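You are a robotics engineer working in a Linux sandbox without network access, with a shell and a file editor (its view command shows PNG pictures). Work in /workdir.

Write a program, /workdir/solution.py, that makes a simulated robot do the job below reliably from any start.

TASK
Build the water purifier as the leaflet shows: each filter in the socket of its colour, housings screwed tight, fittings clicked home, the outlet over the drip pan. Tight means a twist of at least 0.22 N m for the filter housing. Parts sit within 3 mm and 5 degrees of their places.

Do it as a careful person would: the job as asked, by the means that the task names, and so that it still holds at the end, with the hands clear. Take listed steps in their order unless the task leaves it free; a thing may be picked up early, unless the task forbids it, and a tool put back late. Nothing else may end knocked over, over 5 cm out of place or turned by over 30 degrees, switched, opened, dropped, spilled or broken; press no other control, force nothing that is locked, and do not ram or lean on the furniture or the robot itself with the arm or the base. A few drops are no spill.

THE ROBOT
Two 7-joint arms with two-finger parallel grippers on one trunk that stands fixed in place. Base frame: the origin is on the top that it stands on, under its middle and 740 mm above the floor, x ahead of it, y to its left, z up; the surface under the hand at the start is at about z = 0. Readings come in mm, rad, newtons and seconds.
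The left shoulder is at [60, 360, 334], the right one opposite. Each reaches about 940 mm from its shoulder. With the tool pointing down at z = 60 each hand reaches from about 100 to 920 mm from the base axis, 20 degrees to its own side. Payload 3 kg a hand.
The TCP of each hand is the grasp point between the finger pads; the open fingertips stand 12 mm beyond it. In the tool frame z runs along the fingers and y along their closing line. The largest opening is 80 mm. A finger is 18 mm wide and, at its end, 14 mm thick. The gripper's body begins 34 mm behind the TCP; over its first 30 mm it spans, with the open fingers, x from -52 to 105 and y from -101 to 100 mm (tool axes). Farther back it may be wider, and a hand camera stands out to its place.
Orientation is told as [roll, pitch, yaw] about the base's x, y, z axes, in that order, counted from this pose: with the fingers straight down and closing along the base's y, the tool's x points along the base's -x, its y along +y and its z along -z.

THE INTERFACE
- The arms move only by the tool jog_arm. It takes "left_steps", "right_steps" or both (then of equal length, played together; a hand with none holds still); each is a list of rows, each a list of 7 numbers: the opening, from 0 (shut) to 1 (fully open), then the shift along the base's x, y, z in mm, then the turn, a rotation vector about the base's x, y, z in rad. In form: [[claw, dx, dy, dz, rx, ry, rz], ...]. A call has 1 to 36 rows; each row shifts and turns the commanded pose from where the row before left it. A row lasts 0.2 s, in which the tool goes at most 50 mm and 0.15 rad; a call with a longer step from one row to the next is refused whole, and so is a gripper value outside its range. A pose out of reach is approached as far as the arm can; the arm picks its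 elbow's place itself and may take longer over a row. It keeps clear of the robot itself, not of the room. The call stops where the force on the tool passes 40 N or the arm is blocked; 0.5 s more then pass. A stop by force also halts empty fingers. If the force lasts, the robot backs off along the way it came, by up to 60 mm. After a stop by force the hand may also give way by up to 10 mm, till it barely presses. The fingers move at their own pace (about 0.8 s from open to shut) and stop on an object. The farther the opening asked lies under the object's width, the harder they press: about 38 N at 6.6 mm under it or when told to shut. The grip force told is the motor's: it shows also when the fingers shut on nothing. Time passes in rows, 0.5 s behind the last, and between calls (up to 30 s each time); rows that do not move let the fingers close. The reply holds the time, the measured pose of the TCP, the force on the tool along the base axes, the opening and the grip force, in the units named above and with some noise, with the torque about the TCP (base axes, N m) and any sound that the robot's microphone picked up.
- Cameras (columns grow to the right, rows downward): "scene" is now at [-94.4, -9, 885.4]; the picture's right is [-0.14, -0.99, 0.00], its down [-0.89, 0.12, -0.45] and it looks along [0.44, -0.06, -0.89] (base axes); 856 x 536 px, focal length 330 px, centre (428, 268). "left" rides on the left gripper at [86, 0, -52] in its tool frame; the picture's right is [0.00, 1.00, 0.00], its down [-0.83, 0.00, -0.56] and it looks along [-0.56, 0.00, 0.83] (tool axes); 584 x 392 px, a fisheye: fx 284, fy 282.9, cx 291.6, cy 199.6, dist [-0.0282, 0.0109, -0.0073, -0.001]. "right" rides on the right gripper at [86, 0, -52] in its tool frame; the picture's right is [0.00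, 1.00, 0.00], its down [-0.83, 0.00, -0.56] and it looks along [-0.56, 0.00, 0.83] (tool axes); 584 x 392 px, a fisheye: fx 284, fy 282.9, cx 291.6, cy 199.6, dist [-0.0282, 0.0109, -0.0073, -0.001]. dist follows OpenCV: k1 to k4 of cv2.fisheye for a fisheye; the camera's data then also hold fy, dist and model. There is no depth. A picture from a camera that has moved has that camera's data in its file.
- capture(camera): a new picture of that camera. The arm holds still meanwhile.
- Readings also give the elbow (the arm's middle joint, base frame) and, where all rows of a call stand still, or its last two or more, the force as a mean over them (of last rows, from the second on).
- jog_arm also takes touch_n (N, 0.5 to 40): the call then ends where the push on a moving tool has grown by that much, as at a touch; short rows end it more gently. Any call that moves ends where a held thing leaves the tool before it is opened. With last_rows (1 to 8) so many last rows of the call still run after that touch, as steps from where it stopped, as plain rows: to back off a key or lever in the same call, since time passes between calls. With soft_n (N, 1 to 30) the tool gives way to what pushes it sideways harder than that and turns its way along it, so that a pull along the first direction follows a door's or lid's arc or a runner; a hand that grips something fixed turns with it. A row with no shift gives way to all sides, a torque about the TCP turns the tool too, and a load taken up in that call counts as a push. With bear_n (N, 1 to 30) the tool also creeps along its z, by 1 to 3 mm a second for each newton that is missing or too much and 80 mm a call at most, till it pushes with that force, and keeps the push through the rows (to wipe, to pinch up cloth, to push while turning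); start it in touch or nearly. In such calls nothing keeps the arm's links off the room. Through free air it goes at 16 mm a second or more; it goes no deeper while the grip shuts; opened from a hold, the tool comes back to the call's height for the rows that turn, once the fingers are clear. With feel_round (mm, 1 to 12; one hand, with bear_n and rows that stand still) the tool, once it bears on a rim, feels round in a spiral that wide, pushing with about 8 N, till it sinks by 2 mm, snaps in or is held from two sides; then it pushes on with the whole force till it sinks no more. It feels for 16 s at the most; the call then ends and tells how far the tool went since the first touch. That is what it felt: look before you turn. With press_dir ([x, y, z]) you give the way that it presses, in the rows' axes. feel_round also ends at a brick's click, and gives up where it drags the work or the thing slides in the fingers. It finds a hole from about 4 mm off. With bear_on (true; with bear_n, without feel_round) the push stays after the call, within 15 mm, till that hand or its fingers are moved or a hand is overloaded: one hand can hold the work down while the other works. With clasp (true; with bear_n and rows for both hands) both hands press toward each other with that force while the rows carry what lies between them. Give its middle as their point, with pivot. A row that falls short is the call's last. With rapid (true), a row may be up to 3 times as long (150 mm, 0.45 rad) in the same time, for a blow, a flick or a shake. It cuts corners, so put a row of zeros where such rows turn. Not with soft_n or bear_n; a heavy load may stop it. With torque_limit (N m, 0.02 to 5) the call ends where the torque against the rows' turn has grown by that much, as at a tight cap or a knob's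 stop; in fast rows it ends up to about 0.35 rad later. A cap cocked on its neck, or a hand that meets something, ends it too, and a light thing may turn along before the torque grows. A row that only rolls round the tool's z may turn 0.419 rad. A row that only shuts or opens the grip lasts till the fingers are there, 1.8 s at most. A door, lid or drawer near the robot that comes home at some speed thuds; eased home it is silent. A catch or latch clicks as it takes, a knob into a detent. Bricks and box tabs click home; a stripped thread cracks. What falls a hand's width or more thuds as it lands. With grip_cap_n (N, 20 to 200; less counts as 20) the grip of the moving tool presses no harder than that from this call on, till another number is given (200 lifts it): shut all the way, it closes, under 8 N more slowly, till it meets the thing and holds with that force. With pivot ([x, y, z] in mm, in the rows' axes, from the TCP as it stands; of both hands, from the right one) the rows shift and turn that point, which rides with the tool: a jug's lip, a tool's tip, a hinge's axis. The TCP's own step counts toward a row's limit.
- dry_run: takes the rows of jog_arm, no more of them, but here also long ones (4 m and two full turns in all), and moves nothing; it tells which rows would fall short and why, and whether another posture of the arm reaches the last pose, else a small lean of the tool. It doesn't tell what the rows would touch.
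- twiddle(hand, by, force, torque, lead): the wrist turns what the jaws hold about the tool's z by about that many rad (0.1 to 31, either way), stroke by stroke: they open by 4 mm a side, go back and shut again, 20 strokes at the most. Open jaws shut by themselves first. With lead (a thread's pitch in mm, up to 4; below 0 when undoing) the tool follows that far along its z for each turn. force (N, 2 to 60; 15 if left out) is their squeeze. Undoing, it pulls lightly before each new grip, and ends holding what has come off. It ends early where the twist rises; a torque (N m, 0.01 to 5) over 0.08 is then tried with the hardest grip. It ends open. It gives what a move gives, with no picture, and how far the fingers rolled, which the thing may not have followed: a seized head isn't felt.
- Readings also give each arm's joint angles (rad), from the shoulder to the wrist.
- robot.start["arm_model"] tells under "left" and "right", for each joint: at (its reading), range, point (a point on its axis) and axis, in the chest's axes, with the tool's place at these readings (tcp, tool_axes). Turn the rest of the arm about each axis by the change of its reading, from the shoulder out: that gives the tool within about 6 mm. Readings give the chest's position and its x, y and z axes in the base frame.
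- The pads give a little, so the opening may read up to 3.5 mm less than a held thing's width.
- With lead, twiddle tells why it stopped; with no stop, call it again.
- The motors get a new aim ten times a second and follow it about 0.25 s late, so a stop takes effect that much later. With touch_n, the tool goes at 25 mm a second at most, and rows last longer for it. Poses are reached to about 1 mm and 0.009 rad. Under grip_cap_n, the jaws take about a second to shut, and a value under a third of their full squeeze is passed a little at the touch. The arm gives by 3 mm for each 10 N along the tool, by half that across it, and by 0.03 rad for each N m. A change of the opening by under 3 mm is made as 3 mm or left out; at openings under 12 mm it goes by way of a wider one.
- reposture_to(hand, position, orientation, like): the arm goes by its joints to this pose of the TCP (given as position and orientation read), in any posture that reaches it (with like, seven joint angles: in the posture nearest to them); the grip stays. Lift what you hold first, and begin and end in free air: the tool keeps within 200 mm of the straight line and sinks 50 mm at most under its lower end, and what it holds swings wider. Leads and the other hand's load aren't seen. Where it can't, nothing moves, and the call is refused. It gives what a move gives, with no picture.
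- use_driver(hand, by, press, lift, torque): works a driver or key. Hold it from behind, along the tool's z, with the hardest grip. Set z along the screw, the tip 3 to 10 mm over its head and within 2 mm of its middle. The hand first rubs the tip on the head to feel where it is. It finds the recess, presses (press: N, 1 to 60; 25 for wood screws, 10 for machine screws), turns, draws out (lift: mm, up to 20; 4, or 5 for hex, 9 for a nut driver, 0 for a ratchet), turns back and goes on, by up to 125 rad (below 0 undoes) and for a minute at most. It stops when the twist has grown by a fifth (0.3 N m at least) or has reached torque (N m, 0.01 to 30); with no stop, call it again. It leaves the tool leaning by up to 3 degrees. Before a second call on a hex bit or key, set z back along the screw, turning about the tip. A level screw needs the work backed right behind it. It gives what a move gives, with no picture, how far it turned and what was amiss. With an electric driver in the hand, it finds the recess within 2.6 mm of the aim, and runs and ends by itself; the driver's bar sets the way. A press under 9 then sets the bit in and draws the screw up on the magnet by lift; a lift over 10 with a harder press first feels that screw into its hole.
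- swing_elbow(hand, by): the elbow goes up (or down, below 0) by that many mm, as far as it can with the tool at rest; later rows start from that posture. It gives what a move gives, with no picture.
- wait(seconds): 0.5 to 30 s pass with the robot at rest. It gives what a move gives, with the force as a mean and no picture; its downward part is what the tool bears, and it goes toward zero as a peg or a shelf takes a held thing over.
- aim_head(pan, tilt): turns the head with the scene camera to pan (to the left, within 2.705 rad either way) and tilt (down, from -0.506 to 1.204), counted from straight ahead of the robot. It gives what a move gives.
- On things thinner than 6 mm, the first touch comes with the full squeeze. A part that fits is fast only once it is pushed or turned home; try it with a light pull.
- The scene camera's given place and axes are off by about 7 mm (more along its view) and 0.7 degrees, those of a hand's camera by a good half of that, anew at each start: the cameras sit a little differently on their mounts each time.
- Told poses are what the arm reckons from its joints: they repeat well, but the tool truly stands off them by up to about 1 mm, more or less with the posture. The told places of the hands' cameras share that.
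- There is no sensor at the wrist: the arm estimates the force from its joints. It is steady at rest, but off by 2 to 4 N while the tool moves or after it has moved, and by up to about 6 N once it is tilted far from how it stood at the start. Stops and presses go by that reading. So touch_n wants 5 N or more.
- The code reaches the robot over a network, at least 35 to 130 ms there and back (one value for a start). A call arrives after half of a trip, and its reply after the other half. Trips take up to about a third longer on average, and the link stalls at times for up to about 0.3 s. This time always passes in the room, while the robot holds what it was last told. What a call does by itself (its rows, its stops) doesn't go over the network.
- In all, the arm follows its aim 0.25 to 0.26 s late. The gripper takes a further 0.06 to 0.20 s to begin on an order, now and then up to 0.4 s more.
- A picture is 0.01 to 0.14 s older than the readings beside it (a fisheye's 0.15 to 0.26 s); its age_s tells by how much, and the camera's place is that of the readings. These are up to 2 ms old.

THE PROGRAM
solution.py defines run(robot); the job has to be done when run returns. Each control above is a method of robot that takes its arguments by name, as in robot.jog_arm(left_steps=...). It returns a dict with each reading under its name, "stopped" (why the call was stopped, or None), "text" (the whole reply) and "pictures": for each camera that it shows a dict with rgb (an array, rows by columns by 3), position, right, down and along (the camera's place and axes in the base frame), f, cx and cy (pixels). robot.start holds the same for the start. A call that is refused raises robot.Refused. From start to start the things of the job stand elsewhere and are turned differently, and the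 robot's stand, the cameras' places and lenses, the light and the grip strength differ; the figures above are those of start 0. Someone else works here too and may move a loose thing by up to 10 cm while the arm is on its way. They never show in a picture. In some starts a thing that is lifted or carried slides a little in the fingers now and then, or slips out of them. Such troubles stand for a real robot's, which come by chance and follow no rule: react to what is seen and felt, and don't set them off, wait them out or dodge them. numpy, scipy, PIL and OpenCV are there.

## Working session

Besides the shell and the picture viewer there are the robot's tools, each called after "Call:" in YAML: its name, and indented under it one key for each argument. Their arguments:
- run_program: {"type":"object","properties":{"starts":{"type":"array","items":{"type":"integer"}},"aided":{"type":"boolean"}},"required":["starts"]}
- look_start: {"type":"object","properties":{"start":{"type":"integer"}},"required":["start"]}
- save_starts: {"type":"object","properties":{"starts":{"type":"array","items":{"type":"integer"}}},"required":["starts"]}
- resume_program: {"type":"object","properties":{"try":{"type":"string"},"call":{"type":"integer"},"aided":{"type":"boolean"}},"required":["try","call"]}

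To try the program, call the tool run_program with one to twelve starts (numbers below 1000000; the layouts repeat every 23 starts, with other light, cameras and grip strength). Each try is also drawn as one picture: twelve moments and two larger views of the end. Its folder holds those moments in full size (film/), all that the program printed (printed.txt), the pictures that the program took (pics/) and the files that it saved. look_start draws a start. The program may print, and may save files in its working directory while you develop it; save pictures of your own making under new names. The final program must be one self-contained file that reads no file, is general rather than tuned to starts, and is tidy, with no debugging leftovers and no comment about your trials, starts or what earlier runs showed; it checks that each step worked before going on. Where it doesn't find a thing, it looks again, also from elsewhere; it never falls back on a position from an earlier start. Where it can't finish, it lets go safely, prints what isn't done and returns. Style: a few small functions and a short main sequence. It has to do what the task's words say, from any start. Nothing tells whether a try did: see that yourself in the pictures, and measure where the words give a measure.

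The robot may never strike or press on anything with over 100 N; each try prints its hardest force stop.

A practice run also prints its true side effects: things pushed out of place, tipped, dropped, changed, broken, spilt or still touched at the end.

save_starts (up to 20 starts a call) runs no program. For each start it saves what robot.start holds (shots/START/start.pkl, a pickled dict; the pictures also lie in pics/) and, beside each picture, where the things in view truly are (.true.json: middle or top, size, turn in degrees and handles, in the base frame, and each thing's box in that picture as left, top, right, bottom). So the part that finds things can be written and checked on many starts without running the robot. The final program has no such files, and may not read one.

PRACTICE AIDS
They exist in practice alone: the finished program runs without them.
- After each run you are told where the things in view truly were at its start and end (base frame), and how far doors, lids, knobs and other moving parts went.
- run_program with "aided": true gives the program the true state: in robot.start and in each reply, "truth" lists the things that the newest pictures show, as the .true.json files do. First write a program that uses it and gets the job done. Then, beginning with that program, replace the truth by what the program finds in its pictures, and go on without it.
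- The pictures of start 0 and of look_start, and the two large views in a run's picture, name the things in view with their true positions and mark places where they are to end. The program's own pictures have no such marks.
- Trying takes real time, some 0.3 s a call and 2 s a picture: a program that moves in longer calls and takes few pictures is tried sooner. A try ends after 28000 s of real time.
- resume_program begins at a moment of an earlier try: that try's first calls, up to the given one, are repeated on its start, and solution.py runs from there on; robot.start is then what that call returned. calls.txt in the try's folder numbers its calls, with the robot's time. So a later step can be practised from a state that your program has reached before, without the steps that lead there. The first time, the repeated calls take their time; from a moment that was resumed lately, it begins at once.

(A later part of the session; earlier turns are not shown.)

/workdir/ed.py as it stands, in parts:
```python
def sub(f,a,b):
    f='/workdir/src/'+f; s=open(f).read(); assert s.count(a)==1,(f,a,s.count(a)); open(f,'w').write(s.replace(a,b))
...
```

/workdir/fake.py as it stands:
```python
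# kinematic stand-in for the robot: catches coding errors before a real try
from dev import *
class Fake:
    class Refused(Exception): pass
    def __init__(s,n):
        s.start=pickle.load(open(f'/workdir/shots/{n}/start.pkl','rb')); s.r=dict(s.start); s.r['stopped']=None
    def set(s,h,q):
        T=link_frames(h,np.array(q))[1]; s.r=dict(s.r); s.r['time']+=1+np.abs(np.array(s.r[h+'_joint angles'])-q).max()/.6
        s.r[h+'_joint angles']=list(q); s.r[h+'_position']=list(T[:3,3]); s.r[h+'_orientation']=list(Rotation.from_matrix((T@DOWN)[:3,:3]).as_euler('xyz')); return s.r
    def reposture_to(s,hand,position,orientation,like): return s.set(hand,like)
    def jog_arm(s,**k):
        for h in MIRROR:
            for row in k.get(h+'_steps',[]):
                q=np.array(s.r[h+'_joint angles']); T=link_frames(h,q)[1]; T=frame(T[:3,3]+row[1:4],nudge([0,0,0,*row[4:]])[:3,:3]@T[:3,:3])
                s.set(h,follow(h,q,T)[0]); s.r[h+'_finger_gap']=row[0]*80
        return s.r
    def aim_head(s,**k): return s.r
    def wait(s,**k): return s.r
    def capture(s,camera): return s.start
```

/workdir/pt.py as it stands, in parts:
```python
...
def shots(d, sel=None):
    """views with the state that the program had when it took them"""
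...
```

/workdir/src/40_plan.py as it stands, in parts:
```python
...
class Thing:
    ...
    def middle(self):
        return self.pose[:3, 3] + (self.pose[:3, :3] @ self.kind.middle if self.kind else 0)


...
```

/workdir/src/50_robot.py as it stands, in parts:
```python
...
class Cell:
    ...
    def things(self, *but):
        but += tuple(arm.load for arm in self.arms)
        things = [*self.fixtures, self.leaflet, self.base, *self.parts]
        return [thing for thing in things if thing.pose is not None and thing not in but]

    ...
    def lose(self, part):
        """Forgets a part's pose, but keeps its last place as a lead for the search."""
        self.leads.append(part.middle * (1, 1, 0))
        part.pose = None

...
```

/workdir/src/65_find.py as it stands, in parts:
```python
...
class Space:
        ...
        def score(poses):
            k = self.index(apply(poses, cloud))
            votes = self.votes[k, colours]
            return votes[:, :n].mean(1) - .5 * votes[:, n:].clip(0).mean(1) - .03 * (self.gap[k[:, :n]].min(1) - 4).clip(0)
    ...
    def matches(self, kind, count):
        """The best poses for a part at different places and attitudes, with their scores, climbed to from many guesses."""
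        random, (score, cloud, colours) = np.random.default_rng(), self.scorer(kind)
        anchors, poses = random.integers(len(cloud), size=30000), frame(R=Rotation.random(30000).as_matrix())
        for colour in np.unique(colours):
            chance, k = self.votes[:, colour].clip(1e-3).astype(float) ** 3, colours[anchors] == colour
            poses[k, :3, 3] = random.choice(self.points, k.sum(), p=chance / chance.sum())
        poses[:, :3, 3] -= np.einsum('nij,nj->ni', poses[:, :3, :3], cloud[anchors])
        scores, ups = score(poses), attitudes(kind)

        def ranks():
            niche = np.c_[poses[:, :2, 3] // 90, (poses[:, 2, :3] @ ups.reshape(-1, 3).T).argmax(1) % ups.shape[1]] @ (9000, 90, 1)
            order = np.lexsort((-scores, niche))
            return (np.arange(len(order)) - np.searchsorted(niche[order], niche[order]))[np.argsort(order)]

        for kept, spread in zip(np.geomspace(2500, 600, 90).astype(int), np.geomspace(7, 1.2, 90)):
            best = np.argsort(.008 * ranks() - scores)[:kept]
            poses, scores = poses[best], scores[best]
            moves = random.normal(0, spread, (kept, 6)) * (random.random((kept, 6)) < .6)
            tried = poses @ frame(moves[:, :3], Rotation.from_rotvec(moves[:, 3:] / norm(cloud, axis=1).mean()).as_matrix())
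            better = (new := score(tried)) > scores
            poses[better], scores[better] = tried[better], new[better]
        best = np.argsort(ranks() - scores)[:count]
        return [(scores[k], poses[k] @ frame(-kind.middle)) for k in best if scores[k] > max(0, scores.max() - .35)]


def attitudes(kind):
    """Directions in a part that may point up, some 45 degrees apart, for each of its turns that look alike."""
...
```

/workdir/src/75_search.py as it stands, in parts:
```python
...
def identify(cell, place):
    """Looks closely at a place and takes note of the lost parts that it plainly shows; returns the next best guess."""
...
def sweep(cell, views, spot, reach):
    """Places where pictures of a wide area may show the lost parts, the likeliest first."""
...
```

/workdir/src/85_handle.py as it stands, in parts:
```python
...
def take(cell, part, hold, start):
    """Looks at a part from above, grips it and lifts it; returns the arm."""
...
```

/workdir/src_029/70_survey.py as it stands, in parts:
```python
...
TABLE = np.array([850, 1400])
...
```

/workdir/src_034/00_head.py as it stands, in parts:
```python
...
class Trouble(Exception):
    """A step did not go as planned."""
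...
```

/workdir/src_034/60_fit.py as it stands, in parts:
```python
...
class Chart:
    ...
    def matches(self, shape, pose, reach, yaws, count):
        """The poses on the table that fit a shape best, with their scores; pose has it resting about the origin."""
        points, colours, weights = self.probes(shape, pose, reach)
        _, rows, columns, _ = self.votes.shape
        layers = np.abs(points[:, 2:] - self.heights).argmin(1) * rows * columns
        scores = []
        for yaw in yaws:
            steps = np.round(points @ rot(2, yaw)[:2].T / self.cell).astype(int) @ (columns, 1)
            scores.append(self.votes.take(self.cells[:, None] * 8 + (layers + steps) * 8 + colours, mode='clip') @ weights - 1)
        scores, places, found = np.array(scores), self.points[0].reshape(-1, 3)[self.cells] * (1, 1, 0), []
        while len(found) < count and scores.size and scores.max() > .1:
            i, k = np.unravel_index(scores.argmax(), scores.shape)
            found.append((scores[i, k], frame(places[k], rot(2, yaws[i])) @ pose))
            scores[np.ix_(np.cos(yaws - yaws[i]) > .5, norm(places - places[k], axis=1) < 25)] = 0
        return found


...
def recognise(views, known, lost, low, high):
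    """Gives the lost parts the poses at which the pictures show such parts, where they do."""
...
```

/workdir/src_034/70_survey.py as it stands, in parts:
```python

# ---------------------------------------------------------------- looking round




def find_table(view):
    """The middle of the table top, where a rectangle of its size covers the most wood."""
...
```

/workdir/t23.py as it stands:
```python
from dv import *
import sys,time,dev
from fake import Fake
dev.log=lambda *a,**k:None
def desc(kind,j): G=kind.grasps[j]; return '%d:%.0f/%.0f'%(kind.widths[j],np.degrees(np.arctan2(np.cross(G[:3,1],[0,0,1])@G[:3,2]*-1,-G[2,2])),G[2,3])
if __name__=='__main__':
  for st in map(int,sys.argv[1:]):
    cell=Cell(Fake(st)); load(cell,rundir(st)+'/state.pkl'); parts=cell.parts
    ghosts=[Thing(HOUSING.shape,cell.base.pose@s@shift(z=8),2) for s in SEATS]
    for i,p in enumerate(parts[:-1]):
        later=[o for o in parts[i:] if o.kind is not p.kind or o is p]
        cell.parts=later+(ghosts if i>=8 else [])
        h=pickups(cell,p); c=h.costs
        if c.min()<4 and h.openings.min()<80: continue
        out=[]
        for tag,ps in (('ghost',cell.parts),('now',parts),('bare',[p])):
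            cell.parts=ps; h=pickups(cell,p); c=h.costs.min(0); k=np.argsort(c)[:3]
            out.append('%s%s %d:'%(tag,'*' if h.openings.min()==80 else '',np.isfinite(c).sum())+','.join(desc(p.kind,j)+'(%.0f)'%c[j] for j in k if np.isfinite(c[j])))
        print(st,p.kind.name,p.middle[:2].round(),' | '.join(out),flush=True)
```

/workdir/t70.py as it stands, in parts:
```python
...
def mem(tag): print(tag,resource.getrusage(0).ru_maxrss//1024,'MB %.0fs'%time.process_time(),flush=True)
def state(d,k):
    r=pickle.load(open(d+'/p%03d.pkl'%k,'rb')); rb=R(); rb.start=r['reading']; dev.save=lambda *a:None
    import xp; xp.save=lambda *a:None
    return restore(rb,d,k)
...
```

```bash
cd /workdir; cat src/85_handle.py src/88_seat.py
```

```text
# ---------------------------------------------------------------- handling parts

def hover_over(arm, tool, q, height):
    arm.cell.use(arm, follow(arm.side, q, shift(z=height) @ tool)[0])


def approach(cell, tools, opening, hover, part, extra=lambda q: 0):
    """Brings the hand that is best placed for it over one of these poses at a part; returns the arm and which pose."""
    rated = [rate(arm.side, arm.clutter(cell.things(part)), tools, hand_balls(opening), hover) for arm in cell.arms]
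    costs = [cost + extra(q) + np.minimum(cost, 5).mean() + .2 * (arm is not cell.active) for arm, (cost, q) in zip(cell.arms, rated)]
    side, k = np.unravel_index(np.argmin(costs), np.shape(costs))
    if np.isinf(costs[side][k]):
        raise Blocked(f'no hand can reach the {part.kind.name}', part)
    arm = cell.arms[side]
    arm.grip(opening, grip_cap_n=FIRM)
    hover_over(arm, tools[k], rated[side][1][k], hover)
    return arm, k


def check_neighbours(cell, view, point, *but):
    for part in cell.loose():
        if part in cell.things(*but) and norm(part.middle - point) < 200 and has_left(cell, part, [view]):
            cell.lose(part)
            raise Trouble(f'the {part.kind.name} has been moved')


def sight_part(cell, part, view):
    """Measures a part's pose anew from close by; tells how that differs from the pose that was planned for."""
    before, reverse = part.pose, frame(part.middle) @ HALF_TURN[1] @ frame(-part.middle)
    poses = [before] if upright(before) or astray(part) else [before, reverse @ before]
    guesses = [Thing(part.shape, pose, 0, part.kind) for pose in poses]
    support = [settle(guess, [view], cell.things(part), widths=WIDE) - .08 * k for k, guess in enumerate(guesses)]
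    if max(support) > .4:
        part.pose = guesses[np.argmax(support)].pose
    log('  sight', part.kind.name, np.round(support, 2), (part.pose - before)[:3, 3], off(cell, part))
    if max(support) <= (.2 if astray(part) else .4) or norm(part.pose[:3, 3] - before[:3, 3]) > 8:
        cell.lose(part)
        raise Trouble(f'the {part.kind.name} is not where it was')
    return part.pose @ inv(before)


def take(cell, part, hold, start):
    """Looks at a part from above, grips it and lifts it; returns the arm."""
    arm, kind = cell.arms[hold[0]], part.kind
    grasp, width = kind.grasps[hold[1]], kind.widths[hold[1]]
    log('  take', kind.name, arm.side, 't%.0f' % cell.reading['time'], 'grasp', hold[1], 'w', width, 'lean %.0f' % np.degrees(np.arccos(-(start.poses[hold] @ grasp)[2, 2])), 'hover', start.hover, 'open', start.openings[hold[1]])
    part.failed.append(hold)
    arm.grip(start.openings[hold[1]])
    hover_over(arm, start.poses[hold] @ grasp, start.q[hold], start.hover)
    view = cell.look(arm.side)
    pose = sight_part(cell, part, view) @ start.poses[hold]
    check_neighbours(cell, view, part.middle, part)
    arm.reach(shift(z=min(start.hover, 27 + part.middle[2] * 2 - (pose @ grasp)[2, 3])) @ pose @ grasp)
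    if not arm.jog(pose @ grasp, touch_n=8):
        arm.reach(pose @ grasp)
    arm.check_at(pose @ grasp)
    arm.grip(0, grip_cap_n=kind.squeeze)
    log('    gap', arm.gap, arm.read('finger_force'), p6(inv(pose @ grasp) @ arm.tool))
    if not max(width - 4, 1) < arm.gap < width + 2.5:
        cell.lose(part)
        raise Trouble(f'the fingers did not close on the {kind.name}')
    arm.load, arm.held, arm.hold = part, inv(arm.tool) @ pose, hold
    if kind is GASKET and hold[1] < kind.usual:
        arm.held = inv(grasp)
    arm.jog(shift(z=start.hover) @ arm.tool, step=25)
    log('    lifted', arm.gap, arm.read('finger_force'))
    part.failed.clear()
    return arm


def watch_load(arm, view):
    """Follows a load that has slid in the fingers; along the line of sight only where the picture is very plain."""
    part, grip = arm.load, arm.tool @ turn(1, np.arctan2(*-EYE[[0, 2], 3]))
    part.pose = arm.tool @ arm.held

    def fitted(spreads, widths=(10, 7, 5, 3, 2, 1.5, 1), aside=0, skew=0):
        guess = Thing(part.shape, grip @ nudge([aside, 0, 0, 0, 0, skew]) @ inv(grip) @ part.pose, 0, part.kind)
        return settle(guess, [view], [], spreads, widths, grip), guess

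    support, guess = fitted((4, .3, 4, .02, .1, .05))
    first = support; steady = 0
    if support < .75:
        steady = fitted((1, 1, .03, .001, .001, .001), (3, 2, 1.5, 1))[0]
        spreads = (4, .3, .03, .003, .1 if norm(arm.held[:3, 3]) > 35 else .001, .1)
        fits = [fitted(spreads, aside=aside, skew=skew) for aside in (0, -7, 7) for skew in (0, -.2, .2) if steady < .45]
        support, guess = max([(max(steady + .12, .35), part)] + fits, key=lambda pair: pair[0])
    foot = (inv(grip) @ (guess.pose - part.pose))[:3, 3]
    slid = norm(foot * (1, 1, .4)) > part.kind.blur or norm(rotvec(guess.pose @ inv(part.pose))) > .09
    log('    held %.2f %.2f %.2f' % (first, steady, support), foot, p6(inv(grip) @ guess.pose @ inv(part.pose) @ grip)[3:], 'SLID' * bool(slid), 'fit', off(arm.cell, guess), 'pick', off(arm.cell, part))
    if slid:
        arm.held = inv(arm.tool) @ guess.pose


def withdraw(arm):
    """Takes the hand off its work by the way that leaves most room."""
    back, up = -arm.tool[:3, 2], np.array([0, 0, 1.])
    ways = np.array([60 * up, 45 * up + 25 * back, 20 * up + 50 * back, 60 * back])
    paths = frame(ways[:, None] * np.linspace(.1, 1, 10)[:, None]) @ arm.tool
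    room = arm.clutter(now=True).room(carry(paths, hand_balls(arm.gap))).min(-1)
    reached = follow(arm.side, np.tile(arm.joints, (len(ways), 1)), paths[:, -1])[1]
    arm.jog(paths[np.argmax(np.minimum(room, 1.5).sum(1) + 5 * reached + ways[:, 2] / 200), -1], step=15)


def let_go(arm, pose):
    """Opens the fingers, leaving the load at a pose, and withdraws."""
    part, arm.load, part.pose = arm.load, None, pose
    arm.grip(min(80, part.kind.widths[arm.hold[1]] + PLAY))
    withdraw(arm)


def lower(arm, goal, step=3):
    """Lowers the load toward a pose till it touches, and a little farther if it does not."""
    arm.jog(shift(z=-6) @ goal @ inv(arm.held), step=step, touch_n=6)


def set_down(arm, goal, q):
    """Sets the load down on the table and looks where it has come to rest."""
    cell, part = arm.cell, arm.load
    hover_over(arm, goal @ inv(arm.held), q, HOVER)
    arm.reach(shift(z=25) @ goal @ inv(arm.held))
    view = cell.look(arm.side)
    watch_load(arm, view)
    check_neighbours(cell, view, goal[:3, 3])
    arm.go(shift(z=15) @ goal @ inv(arm.held), touch_n=8)
    lower(arm, goal)
    say(arm, 'down', goal)
    rested, level = as_rested(part.kind, goal)
    let_go(arm, rested if level else goal)
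    if level:
        sight_part(cell, part, cell.look(arm.side))
    else:
        refind(cell, part)


def shelve(cell, part):
    """Takes a part to a free spot by any grasp, and turns it toward one of its usual ways to rest."""
    kind, start = part.kind, pickups(cell, part, spare=True)
    costs = start.costs + [12 * releases(kind, inv(grasp), width)[1].min() + (k >= kind.usual) if np.isfinite(start.costs[:, k]).any()
                           else 0 for k, (width, grasp) in enumerate(zip(kind.widths, kind.grasps))]
    log('  shelve', kind.name, 'pick %.1f all %.1f' % (start.costs.min(), costs.min()))
    if np.isinf(costs.min()) or len(part.failed) > 2:
        raise Blocked(f'no way to move the {kind.name}', part)
    arm = take(cell, part, np.unravel_index(costs.argmin(), costs.shape), start)
    set_down(arm, *choose_spot(arm))


def ways_out(cell, part):
    """Level shifts that bring a part into the open, and a cost for each."""
    ways, things = 45 * ALL_ROUND[:, :3, 0], cell.things(part)
    paths = carry(frame(ways[:, None] * [[.3], [.6], [1]] + (0, 0, 3)) @ part.pose, part.kind.balls * (1, 1, 1, 0))
    hindered = -Clutter([Thing(thing.shape, thing.pose, 1) for thing in things]).room(paths).clip(None, 0).min(-1).sum(-1)
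    room = np.min([distance(thing.shape, thing.pose, part.middle + ways + (0, 0, 35)) for thing in things], 0)
    brink = (np.abs(part.middle + ways - cell.middle)[:, :2] - TABLE / 2 + 150).max(1).clip(0)
    costs = .4 * hindered + (brink - room) / 6
    return ways[np.argsort(costs)[:8]], np.sort(costs)[:8]


def drag(cell, part):
    """Draws a part that no grasp gets at into the open, with closed fingertips pressed on its top."""
    points, hand = apply(part.pose, part.kind.points), hand_balls(0)
    tops = np.random.default_rng().choice(points[points[:, 2] > points[:, 2].max() - 3], 12)
    tools = (frame(tops)[:, None, None] @ ALL_ROUND[:, None] @ low_grasps(0, 0, (0, -15, 15, -30, 30, 50))).reshape(-1, 4, 4)
    ways, costs = ways_out(cell, part)
    clutter = cell.active.clutter(cell.things(part))
    room = np.array([[clutter.room(carry(frame(way * k) @ tools, hand)).min(1) for k in (.3, .6, 1)] for way in ways])
    costs = np.where(room.min(1) > .5, costs[:, None], np.inf)
    extra = costs.min(0) + norm(tools[:, :2, 3] - part.middle[:2], axis=1) / 10 + 2 * tools[:, 2, 2]
    arm, k = approach(cell, tools, 0, 60, part, lambda q: extra)
    way = ways[costs[:, k].argmin()]
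    log('  drag', part.kind.name, part.middle.round(), way.round(), 'lean %.0f' % np.degrees(np.arccos(-tools[k, 2, 2])), 't%.0f' % cell.reading['time'])
    arm.reach(shift(z=15) @ tools[k])
    arm.jog(shift(z=-8) @ tools[k], step=2, touch_n=5)
    say(arm, 'touch')
    arm.press(6)
    arm.jog(frame(way) @ arm.tool, step=2.5, touch_n=12)
    say(arm, 'dragged')
    withdraw(arm)
    part.failed.clear()
    refind(cell, part)


# ---------------------------------------------------------------- putting parts in

TIGHT = .55
TAPS = frame(np.r_[1.4 * ALL_ROUND[[0, 12, 4, 16, 8, 20], :3, 0], 3.3 * ALL_ROUND[[3, 15, 9, 21, 0, 12, 6, 18], :3, 0]])


def height(arm, goal):
    return (arm.tool @ arm.held - goal)[2, 3]


def slip_on(arm, goal, slack):
    """Lowers a gasket round its socket till the fingertips all but meet the rim."""
    for z in (2.5, -1.2):
        arm.reach(shift(z=z) @ goal @ inv(arm.held))
        say(arm, 'slip', goal)


def free_gasket(cell, gasket):
    """Presses on the high side of a gasket that is wedged on its socket, and draws it out over the rim."""
    high = frame((cell.base.pose @ gasket.seat)[:3, 3], rot(2, np.arctan2(*-gasket.pose[1::-1, 2])))
    tools = high @ shift(27, 0, 54) @ HALF_TURN @ DOWN
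    arm, k = approach(cell, tools, 0, 30, gasket)
    arm.reach(tools[k])
    arm.jog(shift(z=-22) @ tools[k], step=2, touch_n=6)
    arm.play(np.outer([0] * 2 + [.85] * 8 + [0] * 4, np.r_[high[:3, 0], 0, 0, 0]), bear_n=10)
    arm.jog(shift(z=70) @ arm.tool)


def tap(arm, goal):
    lower(arm, goal)
    say(arm, 'touch', goal)
    arm.press(9)
    say(arm, 'bear', goal)


def slide_in(arm, goal, slack):
    """Lowers a part into its seat; where it stops on a rim, tries a little to each side."""
    tap(arm, goal)
    for aside in TAPS:
        if height(arm, goal) > slack:
            arm.jog(shift(z=5) @ arm.tool)
            arm.jog(shift(z=height(arm, goal)) @ aside @ goal @ inv(arm.held))
            tap(arm, aside @ goal)
    if not -9 < height(arm, goal) < slack + 1.5:
        raise Trouble(f'the {arm.load.kind.name} does not go into its seat')


def push_in(arm, goal, slack):
    """Pushes a filter into its socket till it sinks no more."""
    slide_in(arm, goal, slack)
    for force in (18, 22, 22, 25, 25):
        before = height(arm, goal)
        arm.press(force)
        say(arm, 'push', goal)
        if force > 18 and before - height(arm, goal) < .5:
            break
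    if height(arm, goal) > slack / 2:
        raise Trouble(f'the {arm.load.kind.name} does not go home')


def click_in(arm, goal, slack):
    """Pushes a fitting onto its pegs, harder and harder, till it is heard to click."""
    arm.cell.heard = ''
    slide_in(arm, goal, slack)
    arm.grip(0, grip_cap_n=FIRM)
    for force in (20, 26, 31, 36):
        if 'snap' not in arm.cell.heard:
            arm.shove(force)
            say(arm, 'push', goal)
    if 'snap' not in arm.cell.heard:
        raise Trouble(f'the {arm.load.kind.name} does not click')


def screw_tight(cell, step):
    """Grips a housing's cap from above and turns it down its thread till the twist rises."""
    housing = step.part
    tools = housing.pose @ ALL_ROUND @ grasp(0, 0, 94)
    arm, k = approach(cell, tools, 72, 45, housing, lambda q: .5 * (q[:, 6] + .8) ** 2)
    arm.reach(shift(z=25) @ tools[k])
    arm.go(tools[k], touch_n=8)
    for _ in range(3):
        reply = cell.call('twiddle', hand=arm.side, by=10, force=30, torque=TIGHT, lead=4)
        step.rolled += float(re.search(r'fingers rolled: (\S+)', reply['text'])[1])
        step.tight = step.rolled > 14 and 'twist' in (reply['stopped'] or '')
        housing.seat = step.seat @ shift(z=step.stop * max(0, 1 - step.rolled / 15))
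        housing.pose = cell.base.pose @ housing.seat
        log('    rolled %.1f' % step.rolled, 't%.0f' % reply['time'], (arm.tool - tools[k])[:3, 3])
        if step.tight or step.rolled > 19:
            break
    arm.jog(shift(z=50) @ arm.tool)
    if not step.tight:
        raise Trouble('the housing does not screw tight')


def seems_moved(cell, view, goal):
    """Whether a picture that looks down on the base fails to show it in its place."""
    whole, support = sight_base(cell, [view], cell.base.pose)
    log('    whole %.2f n%d z%.0f' % (support, whole.seen, view.pose[2, 3]), (whole.pose @ inv(cell.base.pose) @ goal - goal)[:2, 3], base_off(cell, 0))
    return view.pose[2, 3] > TOP + 70 and whole.seen > 20 and (support < .3 or norm(whole.pose @ inv(cell.base.pose) @ goal - goal) > 6)


def sight_seat(arm, view, goal):
    """Corrects a pose on the base by where the picture shows the sockets and pegs round it."""
    cell, near = arm.cell, goal[:3, 3]
    shape = [solid for solid in BASE[2:] if norm((cell.base.pose @ solid.at)[:3, 3] - near) < 125]
    guesses = [Thing(shape, shift(*start) @ cell.base.pose, 0) for start in ((0, 0), (3, 0), (-3, 0), (0, 3), (0, -3))]
    support = [settle(guess, [view], cell.things(cell.base) + [arm.load], (3, 3, .3, .001, .001, .005),
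                      (12, 9, 6, 4, 3, 2, 1.5, 1), frame(near)) for guess in guesses]
    seen = guesses[np.argmax(support)].pose @ inv(cell.base.pose) @ goal
    log('    close %.2f' % max(support), (seen - goal)[:3, 3])
    return seen if max(support) > .4 and norm((seen - goal)[:3, 3]) < 3 else goal


def sits(cell, part, views):
    """Whether pictures show a part in its seat. A gasket that sticks on its socket is given that pose."""
    part.pose = cell.base.pose @ part.seat
    guess, others = Thing(part.shape, part.pose, 0, part.kind), cell.things(part)
    support = settle(guess, views, others, (1.5, 1.5, 1, .02, .02, .02), (4, 3, 2, 1.5, 1, 1))
    log('    sits %.2f' % support, p6(inv(cell.base.pose @ part.seat) @ guess.pose))
    if part.kind is not GASKET:
        return support > .33
    ways = shift(3.5, 0, 16.5) @ turn(1, .42), shift(0, 0, 12) @ turn(1, .15)
    stuck = [Thing(part.shape, part.pose @ T @ way, 0, GASKET) for T in ALL_ROUND[::3] for way in ways]
    supports = [settle(other, views, others, (2, 2, 2, .1, .1, .1), (7, 5, 4, 3, 2, 1.5, 1)) for other in stuck]
    log('    hangs %.2f' % max(supports), p6(inv(part.pose) @ stuck[np.argmax(supports)].pose))
    if max(supports) > max(.45, support + .1) and stuck[np.argmax(supports)].pose[2, 3] > TOP + 5:
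        part.pose = stuck[np.argmax(supports)].pose
        return False
    return support > .55 and norm(guess.middle - part.middle) < 3
```

```bash
cd /workdir; cat src/90_build.py; cat t70.py; cat lg.sh ed.py dev.py
```

```text
# ---------------------------------------------------------------- building

class Step:
    """A part's seat on the base and how it is put in. Counted up from the seat: entry is where the part meets the
    base, stop where the hand lets go of it, and slack how much higher it may seem to be once it has gone in.
    The hand leans by no more than lean, in degrees."""

    def __init__(self, name, kind, seat, put_in, entry, stop=0., slack=5., lean=180):
        self.name, self.kind, self.seat, self.put_in = name, kind, seat, put_in
        self.entry, self.stop, self.slack, self.lean = entry, stop, slack, np.radians(lean)
        self.part, self.tried, self.doubted, self.rolled, self.tight = None, [], False, 0., kind is not HOUSING


def leaflet_steps(sockets):
    """The steps in the leaflet's order, given the seat of each filter."""
    return ([Step(f'gasket {k}', GASKET, seat, slip_on, 22, 20.5, lean=5) for k, seat in enumerate(SEATS, 1)]
            + [Step(kind.name, kind, seat, push_in, 22, slack=14) for kind, seat in zip(FILTERS, sockets)]
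            + [Step(f'housing {k}', HOUSING, seat @ shift(z=8), slide_in, 88, 10, 2.5) for k, seat in enumerate(SEATS, 1)]
            + [Step(f'jumper {k}', JUMPER, seat, click_in, 9, lean=50) for k, seat in enumerate(JUMPER_SEATS, 1)]
            + [Step('gauge', GAUGE, GAUGE_SEAT, click_in, 9), Step('knob', KNOB, KNOB_SEAT, click_in, 9),
               Step('drip pan', PAN, PAN_SEAT, slide_in, 5, slack=2), Step('drip grid', GRID, PAN_SEAT @ shift(z=4), slide_in, 14, 3),
               Step('outlet', OUTLET, OUTLET_SEAT @ turn(2, -.018), click_in, 9)])


def make_room(cell, step):
    """Before a tall part goes in, moves the parts away that it would wall in."""
    for part in cell.loose() if step.kind in (*FILTERS, HOUSING) else ():
        if part in cell.things() and part.kind not in FILTERS and norm(part.middle - (cell.base.pose @ step.seat)[:3, 3]) < 220:
            if pickups(cell, part, towers(cell)).costs.min() > pickups(cell, part).costs.min() + 2.5:
                log('  walled in', part.kind.name, part.middle)
                shelve(cell, part)


def fetch(cell, step):
    """Brings a part over its seat, by way of stopovers where it needs a new grasp; returns the arm and the pose."""
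    kind, parts = step.kind, [part for part in cell.loose(step.kind) if part.pose is not None]
    if not parts:
        raise Trouble(f'no {kind.name} is to be seen')
    for _ in range(4):
        seats = cell.base.pose @ step.seat @ shift(z=step.stop) @ kind.alike
        home = Holds(cell, kind, seats, cell.things(*parts[:len(parts) == 1]), step.entry - step.stop + 45)
        home.shun(step.tried)
        home.costs[:, -kind.grasps[:kind.usual, 2, 2] < np.cos(step.lean)] = np.inf
        part, start = min(((part, pickups(cell, part)) for part in parts),
                          key=lambda pair: min((pair[1].costs + home.costs).min(), pair[1].costs.min() + 2 * DETOUR))
        hold, goal = choose(cell, part, start, home)
        arm, parts = take(cell, part, hold, start), [part]
        if goal is home:
            step.tried.append(hold)
            hover_over(arm, home.poses[hold] @ inv(arm.held), home.q[hold], home.hover)
            return arm, home.poses[hold]
        set_down(arm, goal.poses[hold], goal.q[hold])
    raise Trouble(f'no good grasp of the {kind.name}')


def place(cell, step):
    """Fetches a part, lines it up with its seat by a picture of both, and puts it in."""
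    arm, goal = fetch(cell, step)
    over = shift(z=step.entry - step.stop)
    arm.reach(shift(z=12) @ over @ goal @ inv(arm.held))
    view = cell.look(arm.side)
    watch_load(arm, view)
    if not step.doubted and seems_moved(cell, view, goal):
        step.doubted = True
        raise Trouble('the base has been moved')
    goal = sight_seat(arm, view, goal)
    arm.reach(shift(z=5) @ over @ goal @ inv(arm.held))
    step.put_in(arm, goal, step.slack)
    step.part, arm.load.seat = arm.load, step.seat @ shift(z=0 if step.tight else step.stop)
    step.part.doubt = 2
    let_go(arm, cell.base.pose @ step.part.seat)


def confirm(cell, step):
    """Looks whether the part sits and the base has stayed: from where the hand is, and if need be from all round."""
    part = step.part
    for pushes_left in (2, 1, 0):
        views = [cell.look(cell.active.side)]
        if base_stays(cell, views) and sits(cell, part, views) or sits(cell, part, refind_base(cell)):
            return truth_at(cell, part.seat, 12)
        if not (pushes_left and part.kind is GASKET and part.pose[2, 3] > TOP + 5):
            break
        free_gasket(cell, part)
    part.seat, step.part = None, None
    raise Trouble(f'the {part.kind.name} does not sit in its place')


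def tidy_up(cell):
    """Brings the parts that lie anyhow to rest on the table, the topmost first."""
    for _ in range(6):
        if strays := [part for part in cell.loose() if part.pose is not None and astray(part)]:
            shelve(cell, max(strays, key=lambda part: part.middle[2]))


def install(cell, step):
    step.part = step.part or next((part for part in cell.parts if part.kind is step.kind and part.seat is step.seat), None)
    if step.part is None:
        tidy_up(cell)
        make_room(cell, step)
        place(cell, step)
    if not step.tight:
        screw_tight(cell, step)
    confirm(cell, step)


def unblock(cell, part):
    """Gets at a part: by a spare grasp, by moving a neighbour that is in the way, or by drawing it into the open."""
    def movable(thing):
        return len(thing.failed) < 3 and np.isfinite(pickups(cell, thing, spare=True).costs).any()

    def hinders(other):
        pose, other.pose = other.pose, None
        freed, other.pose = part.seat is not None or movable(part), pose
        return freed

    if part.seat is None and movable(part):
        return shelve(cell, part)
    near = [other for other in cell.loose() if other in cell.things(part) and norm(other.middle - part.middle) < 200]
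    near = [other for other in sorted(near, key=lambda other: norm(other.middle - part.middle))[:4] if movable(other)]
    if other := next(filter(hinders, near), None):
        return shelve(cell, other)
    if part.seat is None:
        try:
            drag(cell, part)
        except Blocked:
            if not near:
                raise
            shelve(cell, near[0])


def free_hand(arm):
    """Takes a hand off its work, and sets down what it holds."""
    if not arm.load:
        arm.grip(min(80, max(arm.opening, arm.gap + PLAY)))
        return withdraw(arm)
    arm.jog(shift(z=max(30, 130 - (arm.tool @ arm.held)[2, 3] + 30 * (arm.load.kind is HOUSING))) @ arm.tool)
    set_down(arm, *choose_spot(arm))


def recover(cell, trouble):
    if isinstance(trouble, Blocked) and not cell.active.load:
        return unblock(cell, trouble.part)
    cell.leads.append(spot := cell.active.tool[:3, 3] * (1, 1, 0))
    free_hand(cell.active)
    search(cell, spot)


def carry_out(cell, step):
    """Does a step; after trouble it gets its bearings and tries again, several times."""
    trouble = None
    for _ in range(14):
        try:
            if trouble:
                recover(cell, trouble)
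            log('STEP', step.name, 't%.0f' % cell.reading['time'])
            return install(cell, step)
        except Trouble as caught:
            trouble = caught
            log('!!', caught, 't%.0f' % cell.reading['time'])
    raise trouble


def give_up(arm):
    """Empties a hand: at a free spot if it can, else by lowering its load till that rests."""
    with contextlib.suppress(Trouble):
        free_hand(arm)
    if arm.load:
        with contextlib.suppress(Trouble):
            arm.jog(shift(z=-arm.tool[2, 3]) @ arm.tool, touch_n=6)
            let_go(arm, arm.tool @ arm.held)


def run(robot):
    cell, steps = Cell(robot), leaflet_steps(SEATS)
    try:
        steps = leaflet_steps(look_round(cell))
        if cell.lost():
            search(cell, cell.base.middle)
        while steps:
            carry_out(cell, steps[0])
            save(cell)
            steps.pop(0)
    except (Trouble, robot.Refused) as trouble:
        print(f'Stopped because {trouble}. Not done: {", ".join(step.name for step in steps)}.')
        give_up(cell.active)
    for arm in cell.arms:
        with contextlib.suppress(Trouble):
            arm.travel(PARKED)
from pt import *
from xp import restore
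import resource,time,dev
class R: pass
def mem(tag): print(tag,resource.getrusage(0).ru_maxrss//1024,'MB %.0fs'%time.process_time(),flush=True)
def state(d,k):
    r=pickle.load(open(d+'/p%03d.pkl'%k,'rb')); rb=R(); rb.start=r['reading']; dev.save=lambda *a:None
    import xp; xp.save=lambda *a:None
    return restore(rb,d,k)
if __name__=='__main__':
    d='runs/034_start34'; mem('start')
    for k in (186,219):
        cell=state(d,k); j=[p for p in cell.parts if p.kind is JUMPER and p.seat is None][0]
        if j.pose is None: continue
        h=pickups(cell,j,spare=True); c=h.costs.min(0); print(k,p6(inv(cell.base.pose)@j.pose).round(),h.hover,[(int(i),JUMPER.widths[i],round(c[i],1),JUMPER.grasps[i][:3,3].round().tolist()) for i in np.argsort(c)[:5]]); mem('jumper')
    cell=state(d,25); g=cell.loose(GASKET)[0]; pickups(cell,g,spare=True); mem('gasket')
    V=list(shots(d,set(range(2,20)))); cell=state(d,19); cell.lose(cell.parts[0]); cell.lose(cell.parts[9]); print(cell.leads)
    sweep(cell,V,np.zeros(3),2000); mem('sweep')
#!/bin/bash
# compact log view
grep -v "^refused\|  plan " $1/log.txt | sed -E 's/  +/ /g; s/\[ /[/g; s/ \]/]/g; s/stopped in row [0-9]+ \([a-z]+ hand\): the force on the tool changed.*/TOUCH/; s/ M \[[^]]*\]//; s/ None \[\]//; s/([0-9]\.[0-9])[0-9]/\1/g' | cut -c1-${2:-170}
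def sub(f,a,b):
    f='/workdir/src/'+f; s=open(f).read(); assert s.count(a)==1,(f,a,s.count(a)); open(f,'w').write(s.replace(a,b))
def between(f,a,b,new):
    f='/workdir/src/'+f; s=open(f).read(); i=s.index(a); j=s.index(b,i) if b else len(s); open(f,'w').write(s[:i]+new+s[j:])
import glob
for _f in sorted(glob.glob('/workdir/src/*.py')): exec(compile(open(_f).read(),_f,'exec'))
import pickle
from PIL import Image
np.set_printoptions(precision=2,suppress=True,linewidth=200)
```

```bash
cd /workdir; python - <<'E'
from ed import *
sub('85_handle.py',"arm.gap < width + 2.5","arm.gap < width + 4")
sub('75_search.py',"""    cell.lose(part)
    identify(cell, cell.leads[-1])
    if part.pose is None:
        raise Trouble(f'the {part.kind.name} is not where it was left')
    cell.leads.pop()""","""    lead = len(cell.leads)
    cell.lose(part)
    identify(cell, cell.leads[lead])
    if part.pose is None:
        raise Trouble(f'the {part.kind.name} is not where it was left')
    del cell.leads[lead]""")
sub('70_survey.py',"looking round\n\n\n\n\ndef","looking round\n\ndef")
E
cat > t71.py <<'E'
from t70 import *
d='runs/034_start34'; mem('start')
V=list(shots(d,set(range(2,20)))); mem('views'); cell=state(d,25); cell.lose(cell.parts[1]); cell.lose(cell.parts[9]); print(cell.leads)
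sweep(cell,V,np.zeros(3),2000); mem('sweep')
cell=state(d,25)
for p in cell.parts: p.pose=None
recognise(V, cell.things(), cell.parts, cell.middle[:2] - TABLE / 2 + 20, cell.middle[:2] + TABLE / 2 - 20); mem('recognise')
E
python t71.py; ls runs/034_start29 | tail -5; tail -5 runs/034_start29/log.txt; tail -5 runs/034_start47/log.txt; cat runs/034_start47/printed.txt | tail
```

```text
start 87 MB 1s
views 161 MB 2s
[array([387.27, 285.27,   0.  ]), array([ 473.32, -232.34,    0.  ])]
    left? carbon filter [523.86 299.58  48.01] 0.49 4 
  sweep 2000 [('housing', [468.0, -237.0, 28.0], np.float64(1.11)), ('housing', [468.0, -237.0, 28.0], np.float64(1.0)), ('housing', [468.0, -238.0, 39.0], np.float64(0.78)), ('gasket', [606.0, -307.0, 186.0], np.float64(0.7))] t183
sweep 642 MB 27s
recognise 642 MB 90s
pics
printed.txt
solution.py
state.pkl
survey.pkl
    left? gauge [ 52.99 438.75  13.54] 0.42 2 
    left? drip pan [ 587.01 -338.3     9.  ] 0.58 1 err [ 0.  -0.3  0. ]
    guesses [('outlet', 0.65, 0.97), ('outlet', 0.37, 0.97), ('jumper', 0.22, 0.52), ('jumper', 0.28, 0.41)]
  found outlet [417. 533.  14.] tilt 97 [0.65 0.97]  
STEP gasket 4 t478
    guesses [('gasket', 0.19, 0.62), ('gasket', 0.11, 0.51), ('gasket', 0.1, 0.5), ('housing', 0.05, 0.39)]
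  place gasket [736. 248.  25.] [0.16 0.26] t1054
  found gasket [184. 388.  14.] tilt 42 [0.14 0.72] astray err [-2.1 -3.7 10.1]
  found housing [-94.  95.   8.] tilt 89 [0.14 0.44] astray 
STEP gasket 3 t1073
```

```bash
cd /workdir; python - <<'E'
from ed import *
sub('65_find.py',"scores, ups = score(poses), attitudes(kind)","scores, ups = np.concatenate([*map(score, np.split(poses, 15))]), attitudes(kind)")
E
python t71.py; sed -n 1,200p t21.py
```

```text
start 86 MB 1s
views 161 MB 1s
[array([387.27, 285.27,   0.  ]), array([ 473.32, -232.34,    0.  ])]
    left? carbon filter [523.86 299.58  48.01] 0.49 4 
  sweep 2000 [('housing', [468.0, -237.0, 28.0], np.float64(1.11)), ('housing', [468.0, -237.0, 28.0], np.float64(1.08)), ('housing', [468.0, -237.0, 28.0], np.float64(1.02)), ('gasket', [598.0, -296.0, 197.0], np.float64(0.71))] t183
sweep 384 MB 22s
recognise 509 MB 79s
# offline rehearsal with a kinematic stand-in: vision and contact stubbed out
from t23 import *
import fake
class F2(Fake):
    def __init__(s,n): super().__init__(n); s.r['text']=''; s.cell=None; s.calls=0
    def jog_arm(s,**k):
        r=super().jog_arm(**k); s.calls+=1
        for a in s.cell.arms:
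            if s.r[a.side+'_finger_gap']==0: s.r[a.side+'_finger_gap']=s.width
        s.r['text']='heard: snap'; s.r['stopped']=None; return s.r
    def twiddle(s,**k): return dict(s.r,text='fingers rolled: 15.5',stopped='twist')
out=[]
def take2(cell,part,hold,start):
    cell.robot.width=part.kind.widths[hold[1]]
    out.append(' %s:%s%s%s%s(%.0f)'%(part.kind.name.split()[-1][:3],'RL'[hold[0]],desc(part.kind,hold[1]) if start.costs[hold]>3 or start.hover<90 else '','*'*int(start.openings.min()==80),'_'*(start.hover<90),start.costs[hold])); return _take(cell,part,hold,start)
_take=dev.take; dev.take=take2
dev.sight_part=lambda *a:np.eye(4); dev.check_neighbours=dev.watch_load=dev.confirm=dev.say=dev.note=dev.save=dev.search=dev.say=lambda *a:None
dev.truth_at=lambda *a:None; dev.sight_seat=lambda arm,view,goal:goal; dev.seems_moved=lambda *a:False; dev.refind_base=lambda *a:None; Cell.look=lambda *a:None
dev.log=lambda *a,**k: out.append(' ['+str(a[1])+']') if a[0] in('!!','  walled in') else None
for st in map(int,sys.argv[1:]):
    r=F2(st); cell=r.cell=Cell(r); load(cell,rundir(st)+'/state.pkl'); t0=time.time(); out.clear()
    for a in cell.arms: cell.reading=r.set(a.side,PARKED)
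    o=cell.parts[-1]
    if o.pose[2,2]<.5:
        rest=OUTLET.rests[1 if o.pose[2,1]>0 else 2]; R=o.pose[:3,:3]@rest[:3,:3].T; o.pose=frame(o.pose[:3,3]*(1,1,0),rot(2,np.arctan2(R[1,0],R[0,0])))@rest
    try:
        for step in leaflet_steps(SEATS): carry_out(cell,step)
    except Trouble as e: out.append(' FAILED '+step.name)
    print(st,'%.0fs'%(time.time()-t0),''.join(out),flush=True)
```

```bash
cd /workdir; python - <<'E'
from ed import *
sub('60_fit.py',"""            scores.append(self.votes.take(self.cells[:, None] * 8 + (layers + steps) * 8 + colours, mode='clip') @ weights - 1)""",
"""            offsets = (layers + steps) * 8 + colours
            scores.append(sum(w * self.votes.take(8 * self.cells + k, mode='clip') for w, k in zip(weights, offsets)) - 1)""")
E
python t71.py
```

```text
start 87 MB 1s
views 161 MB 1s
[array([387.27, 285.27,   0.  ]), array([ 473.32, -232.34,    0.  ])]
    left? carbon filter [523.86 299.58  48.01] 0.49 4 
  sweep 2000 [('housing', [468.0, -237.0, 28.0], np.float64(1.1)), ('housing', [468.0, -237.0, 28.0], np.float64(1.03)), ('housing', [468.0, -238.0, 40.0], np.float64(0.77)), ('gasket', [608.0, -307.0, 201.0], np.float64(0.66))] t183
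sweep 380 MB 23s
recognise 413 MB 46s
```

```bash
cd /workdir; sed -i 's/dev.refind_base=lambda/dev.refind_base=dev.refind=lambda/' t21.py; (timeout 560 python t21.py 6 13 14 15 16 17 > r1.txt 2>&1 &) ; timeout 560 python t21.py 18 19 20 21 22 > r2.txt 2>&1; sleep 45; cat r1.txt r2.txt | cut -c1-600
```

```text
6 71s  gas:R(1) gas:L(1) gas:L(1) gas:L(1) gas:L(1) fil:L(1) fil:R(0) fil:L(0) fil:L(0) hou:R(1) hou:R(1) hou:R(1) hou:L57:75/90*_(6) jum:R(2) jum:R(1) jum:R(0) jum:R(2) jum:R(1) jum:R(0) jum:R30:-135/15(4) jum:R(1) gau:L(1) kno:L(0) pan:R(1) gri:L(1) out:L(1) out:L(0)
13 75s  gas:R(1) gas:R(1) gas:L(2) gas:L4:-22/17_(5) gas:L(1) fil:R(1) fil:R(1) fil:L(2) fil:L(0) hou:L(1) hou:R(1) hou:R(1) hou:L(1) jum:L(3) jum:R(0) jum:L(1) jum:R(1) jum:R(0) jum:L(2) jum:L(1) gau:R(2) kno:R(1) pan:R(0) gri:L(0) out:L(1) out:R(0)
14 56s  gas:L(2) gas:R(2) gas:L(3) gas:R4:-0/16(6) fil:R(0) fil:R(0) fil:R(0) fil:L(1) hou:R(0) hou:L(1) hou:L(1) hou:L(2) jum:L(1) jum:L57:-40/22(5) jum:L(0) jum:L(1) jum:L(1) jum:L(0) gau:R(0) kno:R(0) pan:R(0) gri:L(0) out:L(1) out:L(0)
15 74s  gas:L(1) gas:L(1) gas:L(2) gas:L4:-0/16(3) fil:L(0) fil:L(0) fil:L(0) fil:L(1) hou:L(1) hou:R(1) hou:L(0) hou:R(1) hou:L(1) jum:L(1) jum:R(1) jum:R(0) jum:L(2) jum:R(0) jum:L(2) gau:R(0) kno:R(0) pan:R(0) gri:L(0) gri:R(0) out:L(1) out:R(0)
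16 85s  gas:R(1) gas:L(3) gas:L(1) gas:R(1) gas:R(2) gas:R(1) fil:L(1) fil:R(1) fil:R(1) fil:L(0) hou:R(1) hou:R(1) hou:R(1) hou:R53:-115/18*_(4) hou:L(1) jum:R(2) jum:R(0) jum:R(1) jum:R(1) jum:R(0) jum:R(1) jum:R(2) gau:R(1) kno:R(0) pan:R(0) gri:L(0) out:L(1) out:L(0)
18 69s  gas:R(1) gas:L(1) gas:R4:-0/16(7) gas:R(1) gas:R(1) fil:R(0) fil:R(1) fil:R(0) fil:R(1) hou:R(1) hou:L(1) hou:L(1) hou:L(0) hou:R(1) jum:L(3) jum:L(3) jum:R(1) jum:L(1) jum:R(1) jum:R(0) gau:L(1) kno:R(0) pan:L(0) gri:L(0) out:L(2) out:L(0)
19 76s  gas:L(1) gas:L(1) gas:R4:-0/16(3) gas:R(1) gas:R(1) [drip pan] pan:L(0) fil:R(0) fil:L(0) fil:L(0) fil:R(0) hou:L(1) hou:R(0) hou:L(2) hou:L(1) jum:R(1) jum:L(2) jum:R(0) jum:L(2) jum:R(2) jum:R(1) jum:R(0) gau:R(0) kno:R(1) pan:L(0) gri:L(1) out:L(1) out:L(0)
20 58s  gas:L(1) gas:L(2) gas:R(3) gas:L4:52/17(4) gas:L(1) fil:R(0) fil:R(0) fil:L(0) fil:L(1) hou:R(0) hou:L(1) hou:L(1) hou:R57:-30/90*_(5) jum:L(2) jum:R(1) jum:R(1) jum:R(0) jum:R(2) gau:R(0) kno:R(0) pan:L(1) gri:L(0) out:L(1) out:L(0)
21 66s  gas:R(1) gas:R(1) gas:L(2) gas:L(2) fil:R(1) fil:L(0) fil:R(0) fil:R(0) hou:L(1) hou:L(1) hou:R(0) hou:L(1) jum:L(1) jum:L(1) jum:R(0) jum:L(1) jum:L(1) jum:R(0) jum:L(2) jum:L(1) gau:R(1) kno:L(0) pan:R(1) gri:L(0) out:L(2) out:R(1)
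22 75s  gas:R(1) gas:L(2) gas:L4:-0/16(4) [no way to move the gasket] fil:L(1) gas:L4:52/17(4) gas:L(1) fil:L(0) fil:L(1) fil:L(0) fil:R(1) hou:L(1) hou:L(1) hou:L(1) hou:L(1) jum:L(2) jum:R(0) jum:L(1) jum:R(0) jum:R(1) jum:R(0) gau:R(0) kno:R(0) pan:R(0) gri:L(1) out:L(2) out:R(0)
```

```bash
cd /workdir; sleep 20; tail -1 r1.txt | cut -c1-600; pgrep -f t21.py; cp -r src src_035; cat solution.py
```

```text
16 85s  gas:R(1) gas:L(3) gas:L(1) gas:R(1) gas:R(2) gas:R(1) fil:L(1) fil:R(1) fil:R(1) fil:L(0) hou:R(1) hou:R(1) hou:R(1) hou:R53:-115/18*_(4) hou:L(1) jum:R(2) jum:R(0) jum:R(1) jum:R(1) jum:R(0) jum:R(1) jum:R(2) gau:R(1) kno:R(0) pan:R(0) gri:L(0) out:L(1) out:L(0)
11970
11972
import sys; sys.path.insert(0,'/workdir')
from dev import *
```

```bash
cd /workdir; sleep 30; tail -1 r1.txt | cut -c1-600; pgrep -f t21.py
```

```text
17 65s  gas:R(1) gas:R(1) gas:R4:-0/16(8) gas:R(1) gas:R(1) fil:R(0) fil:R(1) fil:L(0) fil:R(0) hou:L(1) hou:R(1) hou:L(1) hou:R(1) jum:L(1) jum:R(1) jum:R(0) jum:L(1) jum:R(0) jum:L(2) jum:R(2) gau:L(1) kno:L(0) pan:L(0) gri:L(0) out:L(1) out:L(0)
```

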